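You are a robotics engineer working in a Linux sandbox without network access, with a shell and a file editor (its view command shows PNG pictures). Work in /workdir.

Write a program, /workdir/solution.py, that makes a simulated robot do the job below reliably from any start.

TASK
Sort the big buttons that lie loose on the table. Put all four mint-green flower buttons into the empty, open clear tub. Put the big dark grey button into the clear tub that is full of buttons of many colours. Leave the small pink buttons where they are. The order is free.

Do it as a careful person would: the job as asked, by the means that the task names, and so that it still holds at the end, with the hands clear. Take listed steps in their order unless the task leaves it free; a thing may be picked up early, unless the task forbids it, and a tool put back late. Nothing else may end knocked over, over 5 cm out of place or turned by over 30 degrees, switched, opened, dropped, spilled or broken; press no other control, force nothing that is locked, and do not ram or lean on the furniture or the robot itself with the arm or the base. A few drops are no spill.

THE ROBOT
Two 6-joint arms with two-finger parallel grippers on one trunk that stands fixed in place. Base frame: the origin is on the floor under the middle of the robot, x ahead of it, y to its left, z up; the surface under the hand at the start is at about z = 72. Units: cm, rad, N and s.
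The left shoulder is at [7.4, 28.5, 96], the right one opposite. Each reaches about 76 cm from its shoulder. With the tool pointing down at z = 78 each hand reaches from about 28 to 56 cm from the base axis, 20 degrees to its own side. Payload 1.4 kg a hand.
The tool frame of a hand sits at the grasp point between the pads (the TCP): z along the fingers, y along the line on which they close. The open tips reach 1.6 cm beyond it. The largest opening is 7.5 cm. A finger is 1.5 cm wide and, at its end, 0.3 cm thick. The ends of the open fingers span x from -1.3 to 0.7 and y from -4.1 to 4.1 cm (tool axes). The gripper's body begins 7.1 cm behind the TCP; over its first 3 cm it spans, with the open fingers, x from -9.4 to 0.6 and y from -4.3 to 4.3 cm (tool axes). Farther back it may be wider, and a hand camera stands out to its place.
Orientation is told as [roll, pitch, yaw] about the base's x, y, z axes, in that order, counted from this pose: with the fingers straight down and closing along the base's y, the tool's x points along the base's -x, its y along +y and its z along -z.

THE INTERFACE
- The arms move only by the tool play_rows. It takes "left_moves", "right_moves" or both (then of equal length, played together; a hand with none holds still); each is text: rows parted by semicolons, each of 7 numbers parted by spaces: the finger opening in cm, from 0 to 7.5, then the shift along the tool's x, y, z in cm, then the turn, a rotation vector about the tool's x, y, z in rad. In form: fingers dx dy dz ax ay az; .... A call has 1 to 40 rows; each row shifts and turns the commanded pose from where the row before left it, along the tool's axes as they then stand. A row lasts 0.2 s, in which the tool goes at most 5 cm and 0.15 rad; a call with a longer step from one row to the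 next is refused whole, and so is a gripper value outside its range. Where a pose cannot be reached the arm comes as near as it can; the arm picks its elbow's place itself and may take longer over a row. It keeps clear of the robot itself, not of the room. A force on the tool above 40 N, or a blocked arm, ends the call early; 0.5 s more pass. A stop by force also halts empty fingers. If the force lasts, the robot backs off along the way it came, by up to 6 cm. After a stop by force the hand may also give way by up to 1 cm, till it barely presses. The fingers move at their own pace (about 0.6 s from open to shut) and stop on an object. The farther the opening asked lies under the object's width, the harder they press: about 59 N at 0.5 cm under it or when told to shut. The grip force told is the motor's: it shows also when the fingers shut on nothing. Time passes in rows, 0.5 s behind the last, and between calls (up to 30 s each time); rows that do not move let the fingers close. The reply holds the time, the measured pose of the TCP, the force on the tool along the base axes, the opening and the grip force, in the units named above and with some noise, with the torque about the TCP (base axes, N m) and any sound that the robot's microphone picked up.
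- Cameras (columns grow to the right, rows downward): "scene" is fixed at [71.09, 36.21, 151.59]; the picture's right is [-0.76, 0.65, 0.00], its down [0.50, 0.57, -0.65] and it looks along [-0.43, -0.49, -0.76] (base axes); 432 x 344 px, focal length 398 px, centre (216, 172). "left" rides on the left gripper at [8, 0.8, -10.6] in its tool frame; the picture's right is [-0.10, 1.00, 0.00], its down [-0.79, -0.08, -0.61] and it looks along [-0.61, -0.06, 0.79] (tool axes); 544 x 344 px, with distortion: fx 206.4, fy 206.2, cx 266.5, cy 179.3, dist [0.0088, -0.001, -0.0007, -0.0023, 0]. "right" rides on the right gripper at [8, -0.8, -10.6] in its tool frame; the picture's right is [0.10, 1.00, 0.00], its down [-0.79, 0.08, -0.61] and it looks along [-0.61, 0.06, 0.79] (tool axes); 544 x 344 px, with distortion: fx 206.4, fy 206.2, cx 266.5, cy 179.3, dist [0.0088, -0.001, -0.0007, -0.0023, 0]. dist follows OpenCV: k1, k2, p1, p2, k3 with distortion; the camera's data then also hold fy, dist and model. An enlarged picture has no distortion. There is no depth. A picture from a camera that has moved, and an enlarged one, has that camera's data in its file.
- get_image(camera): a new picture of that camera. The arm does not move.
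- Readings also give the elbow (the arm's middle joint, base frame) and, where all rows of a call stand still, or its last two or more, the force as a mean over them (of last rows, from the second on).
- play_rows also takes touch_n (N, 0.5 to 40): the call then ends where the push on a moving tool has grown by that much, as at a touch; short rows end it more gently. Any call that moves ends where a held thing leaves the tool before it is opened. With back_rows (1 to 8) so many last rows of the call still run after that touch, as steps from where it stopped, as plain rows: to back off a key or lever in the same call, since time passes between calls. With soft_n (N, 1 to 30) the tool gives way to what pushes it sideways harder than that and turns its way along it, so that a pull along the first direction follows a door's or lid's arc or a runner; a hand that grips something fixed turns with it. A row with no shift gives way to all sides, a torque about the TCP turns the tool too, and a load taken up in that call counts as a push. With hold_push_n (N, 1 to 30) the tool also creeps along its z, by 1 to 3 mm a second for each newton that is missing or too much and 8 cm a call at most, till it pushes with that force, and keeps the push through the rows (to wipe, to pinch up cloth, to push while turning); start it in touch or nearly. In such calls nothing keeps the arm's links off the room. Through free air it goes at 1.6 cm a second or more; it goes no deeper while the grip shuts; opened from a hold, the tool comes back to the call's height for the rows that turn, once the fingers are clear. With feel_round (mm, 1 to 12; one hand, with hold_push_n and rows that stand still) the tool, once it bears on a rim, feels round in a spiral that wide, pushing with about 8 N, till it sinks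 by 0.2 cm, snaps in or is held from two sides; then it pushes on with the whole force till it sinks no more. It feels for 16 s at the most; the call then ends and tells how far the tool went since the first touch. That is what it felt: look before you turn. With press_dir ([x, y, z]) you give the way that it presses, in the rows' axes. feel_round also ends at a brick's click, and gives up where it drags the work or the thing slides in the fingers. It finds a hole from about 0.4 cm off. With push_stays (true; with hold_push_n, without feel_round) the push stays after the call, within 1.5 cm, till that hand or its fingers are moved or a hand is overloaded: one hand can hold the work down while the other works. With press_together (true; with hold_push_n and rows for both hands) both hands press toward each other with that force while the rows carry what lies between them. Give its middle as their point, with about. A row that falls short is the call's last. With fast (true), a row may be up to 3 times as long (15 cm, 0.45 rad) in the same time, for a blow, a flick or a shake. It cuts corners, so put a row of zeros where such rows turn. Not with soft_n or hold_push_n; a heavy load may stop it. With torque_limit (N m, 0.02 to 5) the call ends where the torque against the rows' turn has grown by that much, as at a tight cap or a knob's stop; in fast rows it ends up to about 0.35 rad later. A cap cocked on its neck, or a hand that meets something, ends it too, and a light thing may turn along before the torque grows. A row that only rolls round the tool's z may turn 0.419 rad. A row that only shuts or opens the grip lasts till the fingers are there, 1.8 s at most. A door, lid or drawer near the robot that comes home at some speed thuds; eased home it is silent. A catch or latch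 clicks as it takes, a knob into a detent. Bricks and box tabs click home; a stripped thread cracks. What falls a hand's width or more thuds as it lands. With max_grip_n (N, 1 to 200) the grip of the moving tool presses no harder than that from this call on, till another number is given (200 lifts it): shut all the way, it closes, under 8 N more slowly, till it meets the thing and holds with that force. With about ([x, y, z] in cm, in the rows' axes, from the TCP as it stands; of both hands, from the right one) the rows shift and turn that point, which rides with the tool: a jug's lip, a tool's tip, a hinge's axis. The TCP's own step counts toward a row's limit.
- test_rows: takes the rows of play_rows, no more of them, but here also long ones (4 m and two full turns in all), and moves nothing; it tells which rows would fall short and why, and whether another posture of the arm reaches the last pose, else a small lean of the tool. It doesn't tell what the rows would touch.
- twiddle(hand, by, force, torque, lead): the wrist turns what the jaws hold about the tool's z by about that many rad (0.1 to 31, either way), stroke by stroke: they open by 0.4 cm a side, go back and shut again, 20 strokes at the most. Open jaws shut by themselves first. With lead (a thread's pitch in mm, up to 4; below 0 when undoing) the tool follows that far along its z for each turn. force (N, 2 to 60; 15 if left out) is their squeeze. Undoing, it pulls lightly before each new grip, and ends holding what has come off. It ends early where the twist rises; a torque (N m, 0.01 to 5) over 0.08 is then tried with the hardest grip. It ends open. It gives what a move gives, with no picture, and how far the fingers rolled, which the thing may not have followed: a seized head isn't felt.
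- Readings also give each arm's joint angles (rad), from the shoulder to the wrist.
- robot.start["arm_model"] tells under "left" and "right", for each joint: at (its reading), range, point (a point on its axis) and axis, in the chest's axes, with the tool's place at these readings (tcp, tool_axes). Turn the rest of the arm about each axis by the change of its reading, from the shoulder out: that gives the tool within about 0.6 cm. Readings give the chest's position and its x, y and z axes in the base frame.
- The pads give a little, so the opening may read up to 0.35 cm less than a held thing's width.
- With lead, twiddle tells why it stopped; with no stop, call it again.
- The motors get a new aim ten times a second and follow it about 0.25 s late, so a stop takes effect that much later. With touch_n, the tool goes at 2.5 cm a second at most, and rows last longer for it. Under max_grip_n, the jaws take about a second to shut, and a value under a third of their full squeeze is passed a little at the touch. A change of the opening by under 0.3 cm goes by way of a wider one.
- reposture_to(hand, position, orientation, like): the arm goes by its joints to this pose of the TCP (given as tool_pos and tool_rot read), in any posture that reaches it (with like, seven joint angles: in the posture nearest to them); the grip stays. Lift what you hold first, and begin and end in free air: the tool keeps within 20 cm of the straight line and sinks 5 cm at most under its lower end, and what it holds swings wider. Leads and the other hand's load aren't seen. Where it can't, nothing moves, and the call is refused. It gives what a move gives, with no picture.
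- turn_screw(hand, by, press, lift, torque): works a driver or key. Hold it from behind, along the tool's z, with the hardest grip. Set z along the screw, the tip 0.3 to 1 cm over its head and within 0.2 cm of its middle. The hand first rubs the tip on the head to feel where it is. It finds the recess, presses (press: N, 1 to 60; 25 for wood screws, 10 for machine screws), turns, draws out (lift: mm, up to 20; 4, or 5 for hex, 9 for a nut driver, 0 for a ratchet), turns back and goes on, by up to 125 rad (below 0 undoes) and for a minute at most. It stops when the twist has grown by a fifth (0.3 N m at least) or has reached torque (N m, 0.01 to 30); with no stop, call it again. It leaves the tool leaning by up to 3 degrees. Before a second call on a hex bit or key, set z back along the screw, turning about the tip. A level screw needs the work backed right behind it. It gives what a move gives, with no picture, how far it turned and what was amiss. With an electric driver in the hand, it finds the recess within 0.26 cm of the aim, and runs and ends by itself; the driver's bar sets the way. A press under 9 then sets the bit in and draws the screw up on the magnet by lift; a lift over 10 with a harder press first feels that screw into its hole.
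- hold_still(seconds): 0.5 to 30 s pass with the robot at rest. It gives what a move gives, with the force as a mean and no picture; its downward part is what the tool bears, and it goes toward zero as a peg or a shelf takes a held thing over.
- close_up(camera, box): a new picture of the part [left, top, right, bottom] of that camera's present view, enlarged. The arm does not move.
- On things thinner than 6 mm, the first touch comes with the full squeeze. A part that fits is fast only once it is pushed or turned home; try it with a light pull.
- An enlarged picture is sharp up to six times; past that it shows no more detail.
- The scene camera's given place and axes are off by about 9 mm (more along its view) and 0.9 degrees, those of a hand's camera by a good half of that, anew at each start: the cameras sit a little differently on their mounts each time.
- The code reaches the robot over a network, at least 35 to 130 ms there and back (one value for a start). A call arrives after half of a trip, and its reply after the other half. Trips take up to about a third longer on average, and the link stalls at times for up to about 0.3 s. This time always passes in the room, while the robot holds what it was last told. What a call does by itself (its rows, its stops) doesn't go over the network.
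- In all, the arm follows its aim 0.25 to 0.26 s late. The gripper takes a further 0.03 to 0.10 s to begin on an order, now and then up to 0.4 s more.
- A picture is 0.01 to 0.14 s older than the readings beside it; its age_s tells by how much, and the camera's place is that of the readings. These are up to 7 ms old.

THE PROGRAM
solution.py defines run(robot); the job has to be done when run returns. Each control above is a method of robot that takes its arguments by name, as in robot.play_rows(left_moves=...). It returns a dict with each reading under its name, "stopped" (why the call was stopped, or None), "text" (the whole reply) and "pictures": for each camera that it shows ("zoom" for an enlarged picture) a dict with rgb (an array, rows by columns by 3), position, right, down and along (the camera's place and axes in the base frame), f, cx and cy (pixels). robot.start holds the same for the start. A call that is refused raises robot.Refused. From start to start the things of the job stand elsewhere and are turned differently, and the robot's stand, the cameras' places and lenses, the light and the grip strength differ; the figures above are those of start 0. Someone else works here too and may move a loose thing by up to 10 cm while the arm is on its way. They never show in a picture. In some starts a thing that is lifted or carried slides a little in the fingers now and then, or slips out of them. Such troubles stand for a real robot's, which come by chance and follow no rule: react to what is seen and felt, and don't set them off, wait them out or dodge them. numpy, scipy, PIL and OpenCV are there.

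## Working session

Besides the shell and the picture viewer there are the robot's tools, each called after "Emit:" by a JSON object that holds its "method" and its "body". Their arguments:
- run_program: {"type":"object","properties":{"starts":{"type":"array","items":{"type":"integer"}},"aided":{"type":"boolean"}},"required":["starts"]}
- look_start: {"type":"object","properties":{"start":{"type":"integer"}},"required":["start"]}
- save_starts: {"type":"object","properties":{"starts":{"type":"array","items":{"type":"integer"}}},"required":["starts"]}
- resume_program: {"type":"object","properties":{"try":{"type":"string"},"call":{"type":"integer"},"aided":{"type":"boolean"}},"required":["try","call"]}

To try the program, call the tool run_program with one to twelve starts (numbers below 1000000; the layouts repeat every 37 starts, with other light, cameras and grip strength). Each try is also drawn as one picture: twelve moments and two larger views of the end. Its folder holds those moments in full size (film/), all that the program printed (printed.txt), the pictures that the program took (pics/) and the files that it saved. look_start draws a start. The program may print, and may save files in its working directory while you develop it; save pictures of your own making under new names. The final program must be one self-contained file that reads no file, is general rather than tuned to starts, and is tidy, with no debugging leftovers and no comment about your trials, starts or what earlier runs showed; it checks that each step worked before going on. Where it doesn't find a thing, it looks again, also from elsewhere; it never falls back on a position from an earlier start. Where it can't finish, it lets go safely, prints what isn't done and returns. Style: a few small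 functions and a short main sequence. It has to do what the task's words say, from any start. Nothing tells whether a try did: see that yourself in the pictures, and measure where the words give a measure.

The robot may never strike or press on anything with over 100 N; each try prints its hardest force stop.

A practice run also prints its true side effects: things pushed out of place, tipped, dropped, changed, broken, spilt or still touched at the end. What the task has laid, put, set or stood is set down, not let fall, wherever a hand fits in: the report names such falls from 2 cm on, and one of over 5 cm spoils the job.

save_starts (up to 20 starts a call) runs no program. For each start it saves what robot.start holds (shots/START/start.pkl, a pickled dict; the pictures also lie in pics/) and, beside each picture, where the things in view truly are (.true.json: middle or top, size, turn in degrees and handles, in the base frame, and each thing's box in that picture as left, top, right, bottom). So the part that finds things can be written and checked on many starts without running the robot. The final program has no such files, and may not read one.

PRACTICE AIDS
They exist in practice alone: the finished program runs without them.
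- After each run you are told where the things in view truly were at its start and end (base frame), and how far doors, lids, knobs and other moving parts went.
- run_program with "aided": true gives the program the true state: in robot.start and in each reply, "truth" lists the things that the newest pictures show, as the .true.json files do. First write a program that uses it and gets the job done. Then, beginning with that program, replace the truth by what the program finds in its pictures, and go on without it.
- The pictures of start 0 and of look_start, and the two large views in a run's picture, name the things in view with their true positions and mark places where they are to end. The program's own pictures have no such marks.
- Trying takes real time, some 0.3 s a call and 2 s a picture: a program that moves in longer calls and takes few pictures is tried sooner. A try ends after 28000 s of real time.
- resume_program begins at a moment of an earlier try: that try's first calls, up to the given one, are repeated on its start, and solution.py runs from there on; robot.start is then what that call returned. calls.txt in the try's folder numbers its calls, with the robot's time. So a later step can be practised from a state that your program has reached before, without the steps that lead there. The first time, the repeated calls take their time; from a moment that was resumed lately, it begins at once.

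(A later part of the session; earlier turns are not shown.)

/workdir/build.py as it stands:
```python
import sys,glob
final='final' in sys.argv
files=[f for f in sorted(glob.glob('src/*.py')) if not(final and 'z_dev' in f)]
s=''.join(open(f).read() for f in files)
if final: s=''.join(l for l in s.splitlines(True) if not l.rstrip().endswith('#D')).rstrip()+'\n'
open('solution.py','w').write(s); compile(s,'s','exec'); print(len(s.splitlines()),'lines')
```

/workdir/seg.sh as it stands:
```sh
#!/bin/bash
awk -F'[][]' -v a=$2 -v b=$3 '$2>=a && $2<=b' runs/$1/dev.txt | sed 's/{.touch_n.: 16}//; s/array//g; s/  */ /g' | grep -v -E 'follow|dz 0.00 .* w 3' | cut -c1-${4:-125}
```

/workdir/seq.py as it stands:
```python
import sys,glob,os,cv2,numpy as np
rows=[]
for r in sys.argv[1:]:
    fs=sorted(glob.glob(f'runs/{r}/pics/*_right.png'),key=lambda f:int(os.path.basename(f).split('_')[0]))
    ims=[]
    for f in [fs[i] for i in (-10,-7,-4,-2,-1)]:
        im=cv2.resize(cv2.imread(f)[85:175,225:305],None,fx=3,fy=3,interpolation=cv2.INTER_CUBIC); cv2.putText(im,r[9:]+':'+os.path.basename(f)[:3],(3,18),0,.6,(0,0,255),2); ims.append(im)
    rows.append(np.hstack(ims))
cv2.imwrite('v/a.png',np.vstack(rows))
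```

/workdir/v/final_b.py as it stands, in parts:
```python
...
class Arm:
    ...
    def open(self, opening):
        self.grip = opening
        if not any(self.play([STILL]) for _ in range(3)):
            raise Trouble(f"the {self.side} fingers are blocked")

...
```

```bash
cd /workdir && python3 - <<'E'
L=[l.split() for l in open('runs/021_start134/calls.txt')]
p=0;out=[];nt=0
for l in L:
    t=float(l[1]);d=t-p;p=t
    if l[3]=='test_rows': nt+=1; continue
    if nt: out.append(f'T{nt}'); nt=0
    if l[3]=='play_rows': out.append('%.1f'%d)
    else: out.append(f'[{l[0]}{l[3][0]}]')
print(' '.join(out))
E
./seg.sh 022_start134 220 250 110 | grep -v -E "view|sight" | head -40
```

```text
3.4 2.4 3.7 2.4 [5g] [6c] [7c] [8c] [9c] [10c] [11c] 2.1 [13g] 1.6 [15g] 2.8 [17g] 2.0 [19g] 2.4 [21g] 2.1 [23g] 3.0 [25g] 2.8 [27g] 3.1 2.4 2.0 [31g] 1.7 [33g] 2.8 [35g] 2.2 [37g] 2.4 [39g] 2.1 [41g] 3.0 [43g] 2.9 [45g] 2.8 2.4 T1 4.1 2.4 [51g] 4.4 2.4 T1 3.8 2.5 [57g] 4.2 2.4 T1 2.4 2.5 [63g] T1 1.0 2.4 1.8 1.5 1.0 1.0 1.0 1.0 [73c] 1.9 2.6 2.4 T11 3.8 2.4 [90g] T9 1.0 2.4 1.8 1.4 1.0 1.0 1.0 1.1 [108c] 1.0 1.0 1.0 1.0 1.1 1.0 [115c] 1.4 1.1 1.0 1.0 1.0 1.0 1.0 1.0 [124c] 1.5 1.0 1.0 1.0 1.0 1.1 1.0 1.0 [133c] 2.2 2.3 T1 3.4 2.4 [139g] T1 1.0 2.4 1.8 1.9 1.2 1.0 1.0 1.1 1.6 2.4 [151g] T1 1.2 3.3 2.4 [156g] T2 1.0 2.4 1.8 1.6 1.1 1.0 1.0 1.0 [167c] 1.0 1.1 1.0 1.0 1.0 1.0 [174c] 2.1 2.0 T1 1.2 3.2 2.4 [181g] T1 1.1 2.4 1.8 1.8 1.4 1.0 1.0 1.0 1.2 1.4 2.6 [194g] T8 1.2 3.5 2.4 [206g] T31 3.8 2.4 1.8 1.4 1.1 1.0 1.0 1.0 [246c] 1.1 1.0 1.0 1.0 1.1 [252c] 1.4 1.2 1.4 1.0 1.2 1.0 1.0 1.0 1.0 1.1 [263c] 1.4 1.2 1.3 1.2 1.1 1.0 1.0 1.0 1.0 [273c] 1.0 2.2 1.2 T1 1.8 2.4 [280g] T1 1.2 2.4 1.8 1.5 1.0 1.1 1.0 1.0 [290c] 1.1 1.1 1.1 1.0 1.0 1.0 [297c] 1.6 2.1 T1 1.4 3.9 2.4 [304g] T1 1.0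 2.4 1.8 1.8 1.4 1.0 1.0 1.1 1.0 1.0 2.4 [317g] 1.8 3.6 2.4 1.1 2.4 1.0 2.4 [325g] [326c] [327c] [328c] [329c] [330c] [331c] 2.1 [333g] 1.6 [335g] 2.9 [337g] 2.0 [339g] 2.4 [341g] 2.1 [343g] 3.0 [345g] 3.0 [347g] 3.3 2.4 2.0 [351g] 1.6 [353g] 2.8 [355g] 2.0 [357g] 2.4 [359g] 2.1 [361g] 3.0 [363g] 3.1 [365g] 3.0 2.4 T1 2.2 2.4 [371g] T1 1.5 2.4 1.8 1.4 1.1 1.0 1.0 1.0 1.0 [382c] 1.1 1.0 1.0 1.1 1.0 1.0 [389c] 1.7 2.0 T1 1.2 3.0 2.4 [396g] T1 1.0 2.5 1.8 1.6 1.0 1.0 1.1 1.0 1.0 2.2 [408g] 4.5 2.5 T27 5.7 2.4 [440g] T75 3.5 2.4 1.8 1.4 1.1 1.1 1.0 1.0 [524c] 1.1 1.0 1.0 1.0 1.0 [530c] 1.5 1.2 1.2 1.2 1.0 1.0 1.1 1.0 1.0 [540c] 2.3 2.2 T1 1.2 3.4 2.5 [547g] T1 1.0 2.4 1.9 1.8 1.5 1.0 1.0 1.0 1.0 1.2 2.7 [560g] 1.6 3.9 2.4
[220] r 2 dz 0.19 h 3.57 err [-0.13 -0.05] [ 0.3 -0.1 -0.1] w 3.12 F [-0.7, 0.9, 2.3] P 
[221] r 2 dz 0.13 h 3.02 err [-0.05 -0.03] [ 0.2 -0.1 -0.1] w 3.12 F [-0.9, 1.4, 2.4] P 
[222] r 2 dz 0.10 h 2.48 err [-0.08 0.03] [-0.2 0.2 0. ] w 3.12 F [-0.9, 0.7, 1.3] P 
[223] r 2 dz 0.10 h 1.99 err [-0.2 -0.02] [-0.1 0.1 0.2] w 3.12 F [-1.2, 1.5, 2.1] P 
[224] r 2 dz 0.15 h 1.37 err [-0.15 0.03] [-0. -0.1 -0. ] w 3.12 F [-0.8, 1.7, 1.0] P 
[225] r 2 dz 0.13 h 0.88 err [-0.02 0.15] [-0.3 0.2 -0.2] w 3.12 F [-1.7, -0.2, 2.9] P 
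[229] TOUCH 0.29 sag 0.00
[229] MISS [0.34 0.13] drift [0.04 0.32]
[231] r 4 dz -2.68 h 2.11 err [0.42 0.11] [-0.4 0.4 -0.3] w 3.12 F [1.6, 0.8, -2.9] 
[232] r 2 dz 0.03 h 1.86 err [-0.15 -0.03] [ 0.2 -0.6 -0.1] w 3.12 F [-1.7, 0.2, 1.0] P 
[233] r 2 dz 0.14 h 1.34 err [-0.02 0.12] [-0. 0.5 0.1] w 3.12 F [-1.0, 0.5, 3.0] P 
[234] r 2 dz 0.08 h 0.85 err [-0.36 -0.18] [ 0.3 -0.2 0.2] w 3.12 F [-0.4, 1.0, 1.7] P 
[238] TOUCH 0.03 sag 0.29
[238] MISS [0.5 0.3] drift [0.52 0.51]
[240] r 4 dz -2.69 h 2.18 err [ 0.37 -0.02] [0. 0. 0.2] w 3.12 F [1.0, 1.5, -2.4] 
[241] r 2 dz 0.03 h 1.98 err [-0.15 -0.24] [ 0.4 -0.3 0.2] w 3.12 F [-0.1, -1.8, 2.7] P 
[242] r 2 dz 0.14 h 1.41 err [-0.02 0.03] [0. 0.2 0. ] w 3.12 F [-1.3, -2.5, 0.9] P 
[243] r 2 dz 0.08 h 0.96 err [-0.15 0.01] [0. 0.2 0. ] w 3.12 F [-0.8, -1.3, 2.0] P 
[244] r 2 dz 0.12 h 0.38 err [-0.34 -0.09] [ 0.1 -0.3 0. ] w 3.12 F [0.3, 0.6, 2.4] P 
[247] TOUCH -0.00 sag 0.32
[247] MISS [0.09 0.02] drift [0.28 0.39]
[249] r 4 dz 0.00 h -0.05 err [-0.37 0.09] [-0.4 -0.1 -0.1] w 0.00 F [-0.2, 2.5, 8.9] P 
[249] GRIP 0.00
[249] TROUBLE a mint button was not held
[250] r 2 dz 0.00 h -0.03 err [-0.42 -0.66] [ 1.5 0.6 -0.1] w 2.50 F [1.6, 1.0, 7.2] 
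```

```bash
cd /workdir && cat > solution.py <<'E'
def run(robot):
    print(robot.start.get("stopped"), {k: v for k, v in robot.start.items() if k.startswith("right")})
    robot.get_image(camera="scene")
    robot.get_image(camera="right")
E
```

```text
(no output)
```

Emit:
{"method": "resume_program", "body": {"try": "021_start134", "call": 274}}

```text
start 134: the program ran to its end; ended at 316 s after 2 calls; force stops 1, the hardest at 40 N; side effects: none; picture: runs/023_start134/film.png
truly, at the start (base frame, cm): 18 mm spare flower button middle [24.6, -2.8, 72.2], turned -153.0 degrees; sorting tub middle [42.2, -15.4, 74.0], turned 145.0 degrees; 18 mm spare flower button middle [20.7, 3.9, 72.2], turned 179.0 degrees; 18 mm spare flower button middle [36.7, -1.3, 72.2], turned -27.0 degrees; 18 mm spare flower button middle [20.4, -29.6, 72.2], turned 164.0 degrees; 18 mm spare button middle [37.7, 33.9, 72.2], turned 68.0 degrees; mixed button tub top [34.5, 9.4, 72.2], turned 174.0 degrees; mixed button tub middle [34.5, 9.4, 74.3], turned 174.0 degrees; 12.5 mm flower button middle [31.7, 13.3, 72.8], turned -41.0 degrees; 12.5 mm domed button middle [31.7, 9.8, 73.2], turned 106.0 degrees; 10 mm button middle [31.8, 11.2, 72.9], turned 127.0 degrees; 12.5 mm button middle [32.9, 12.9, 72.8], turned -146.0 degrees; 15 mm button middle [33.9, 13.9, 72.8], turned -45.0 degrees; 15 mm domed button middle [32.7, 13.9, 72.7], turned -9.0 degrees; 15 mm flower button middle [33.9, 12.2, 72.8], turned 9.0 degrees; 15 mm flower button middle [35.0, 11.8, 73.0], turned -174.0 degrees
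truly, at the end (base frame, cm): 18 mm spare flower button middle [42.5, -14.3, 72.4], turned 120.0 degrees; sorting tub middle [42.2, -15.4, 74.0], turned 145.0 degrees; 18 mm spare flower button middle [20.0, 4.4, 72.2], turned -150.0 degrees; 18 mm spare flower button middle [36.7, -1.3, 72.2], turned -27.0 degrees; 18 mm spare flower button middle [41.8, -16.1, 72.4], turned 58.0 degrees; 18 mm spare button middle [31.9, 41.1, 72.2], turned 69.0 degrees; mixed button tub top [34.5, 9.4, 72.2], turned 174.0 degrees; 15 mm button middle [31.1, 5.2, 72.7], turned 85.0 degrees; 15 mm button middle [31.6, 4.0, 72.7], turned -16.0 degrees; 12.5 mm button middle [31.2, 7.4, 72.4], turned -133.0 degrees; 15 mm flower button middle [31.3, 7.7, 73.0], turned -155.0 degrees; 15 mm button middle [31.3, 7.8, 72.7], turned 103.0 degrees; 15 mm flower button middle [32.1, 6.4, 72.5], turned -70.0 degrees; 12.5 mm domed button middle [32.2, 6.1, 72.8], turned -40.0 degrees; 12.5 mm domed button middle [32.4, 5.5, 73.0], turned -9.0 degrees; 10 mm button middle [32.8, 5.2, 72.4], turned -167.0 degrees
stopped in row 1 (right hand): the force on the tool passed its limit at 40 N (the readings are from after the stop); the commanded pose is now the measured one {'right_tool_pos': [20.59, 4.42, 74.34], 'right_tool_rot': [0.009, 0.457, -0.762], 'right_force': [3.3, 2.6, -2.4], 'right_wrist_torque': [0.03, 0.06, -0.02], 'right_gripper_width': 1.15, 'right_gripper_force': 0.2, 'right_joint angles': [0.864, 0.75, 0.0, 2.014, 0.34, 1.115, 1.637], 'right_elbow': [18.99, -14.8, 115.29], "right joints allow a turn about the tool's z of": [0.349, -0.698]}
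```

```bash
cd /workdir && python3 build.py final && cmp solution.py v/final_b.py && ls runs | tail -2 && ls runs/023*/pics
```

```text
822 lines
022_start134
023_start134
311_scene.json
311_scene.png
312_right.json
312_right.png
```

Emit:
{"method": "run_program", "body": {"starts": [136]}}

```text
start 136: the program ran to its end; ended at 562 s after 398 calls; force stops 0; side effects: none; picture: runs/024_start136/film.png
truly, at the start (base frame, cm): 18 mm spare flower button middle [54.2, -2.0, 72.2], turned 134.0 degrees; sorting tub middle [42.4, -14.9, 74.0], turned 29.0 degrees; 18 mm spare flower button middle [37.1, -1.7, 72.2], turned 68.0 degrees; 18 mm spare flower button middle [27.4, -20.6, 72.2], turned 12.0 degrees; 18 mm spare flower button middle [33.7, -32.3, 72.2], turned -39.0 degrees; 18 mm spare button middle [32.5, 29.1, 72.2], turned 120.0 degrees; mixed button tub top [40.0, 8.4, 72.2], turned -115.0 degrees; 12.5 mm flower button middle [35.4, 7.0, 72.8], turned 29.0 degrees; 15 mm button middle [35.5, 9.3, 72.8], turned 26.0 degrees; 15 mm domed button middle [33.8, 8.5, 72.5], turned -48.0 degrees; 15 mm domed button middle [35.1, 8.1, 72.7], turned 62.0 degrees; 12.5 mm button middle [36.1, 8.0, 72.8], turned -75.0 degrees; mixed button tub middle [40.0, 8.4, 74.3], turned -115.0 degrees; 10 mm button middle [34.6, 10.2, 72.6], turned 179.0 degrees; 15 mm flower button middle [37.2, 8.8, 72.8], turned 80.0 degrees; 10 mm button middle [37.4, 6.4, 72.9], turned -162.0 degrees
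truly, at the end (base frame, cm): 18 mm spare flower button middle [40.8, -12.8, 72.5], turned 18.0 degrees; sorting tub middle [42.4, -14.9, 74.0], turned 29.0 degrees; 18 mm spare flower button middle [41.4, -14.3, 72.4], turned 118.0 degrees; 18 mm spare flower button middle [42.6, -15.5, 72.4], turned 19.0 degrees; 18 mm spare flower button middle [43.0, -16.9, 72.6], turned 124.0 degrees; 18 mm spare button middle [39.8, 8.3, 73.5], turned 112.0 degrees; mixed button tub top [40.0, 8.4, 72.2], turned -115.0 degrees; shirt button tub lid middle [58.0, -44.0, 75.9], turned -82.0 degrees; sorting tub lid middle [53.5, -32.5, 72.3], turned -6.0 degrees; shirt button tub middle [58.0, -44.0, 74.0], turned -82.0 degrees; scale tare button middle [53.7, -67.0, 73.9], slid to -0.0 (shut 0.0, open 0.2); thread spool middle [47.0, -76.0, 74.1], turned -90.0 degrees; 12.5 mm flower button middle [35.9, 13.3, 72.7], turned -34.0 degrees
truly, parts that move: scale tare button slides from 0 (shut) to 2 (open) mm: -0 at the start, -0 to -0 on the way, -0 at the end
A step failed: no mint button is under the fingers.
All big buttons are in their tubs.
```

```bash
cd /workdir && cmp solution.py v/final_b.py && cmp solution.py runs/024_start136/solution.py && echo identical; grep -n -E "#D|say\(|pickle|truth" solution.py; for r in runs/019_* runs/020_* runs/021_* runs/024_*; do grep -H "failed\|Not done" $r/printed.txt; done | sed 's/runs.0.._start//; s/.printed.txt//' | grep -v ^100 ; python3 seq.py 024_start136
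```

```text
identical
104:A step failed: no grey button is under the fingers.
109:A step failed: no mint button is under the fingers.
111:A step failed: a mint button was not held.
111:A step failed: no mint button is under the fingers.
114:A step failed: no grey button is under the fingers.
115:A step failed: no mint button is under the fingers.
121:A step failed: no grey button is under the fingers.
124:A step failed: the fingers did not come to rest beside the button.
125:A step failed: no mint button is under the fingers.
130:A step failed: no mint button is under the fingers.
131:A step failed: no mint button is under the fingers.
132:A step failed: no grey button is under the fingers.
132:A step failed: a mint button was not held.
134:A step failed: no grey button is under the fingers.
134:A step failed: a mint button was not held.
136:A step failed: no mint button is under the fingers.
```

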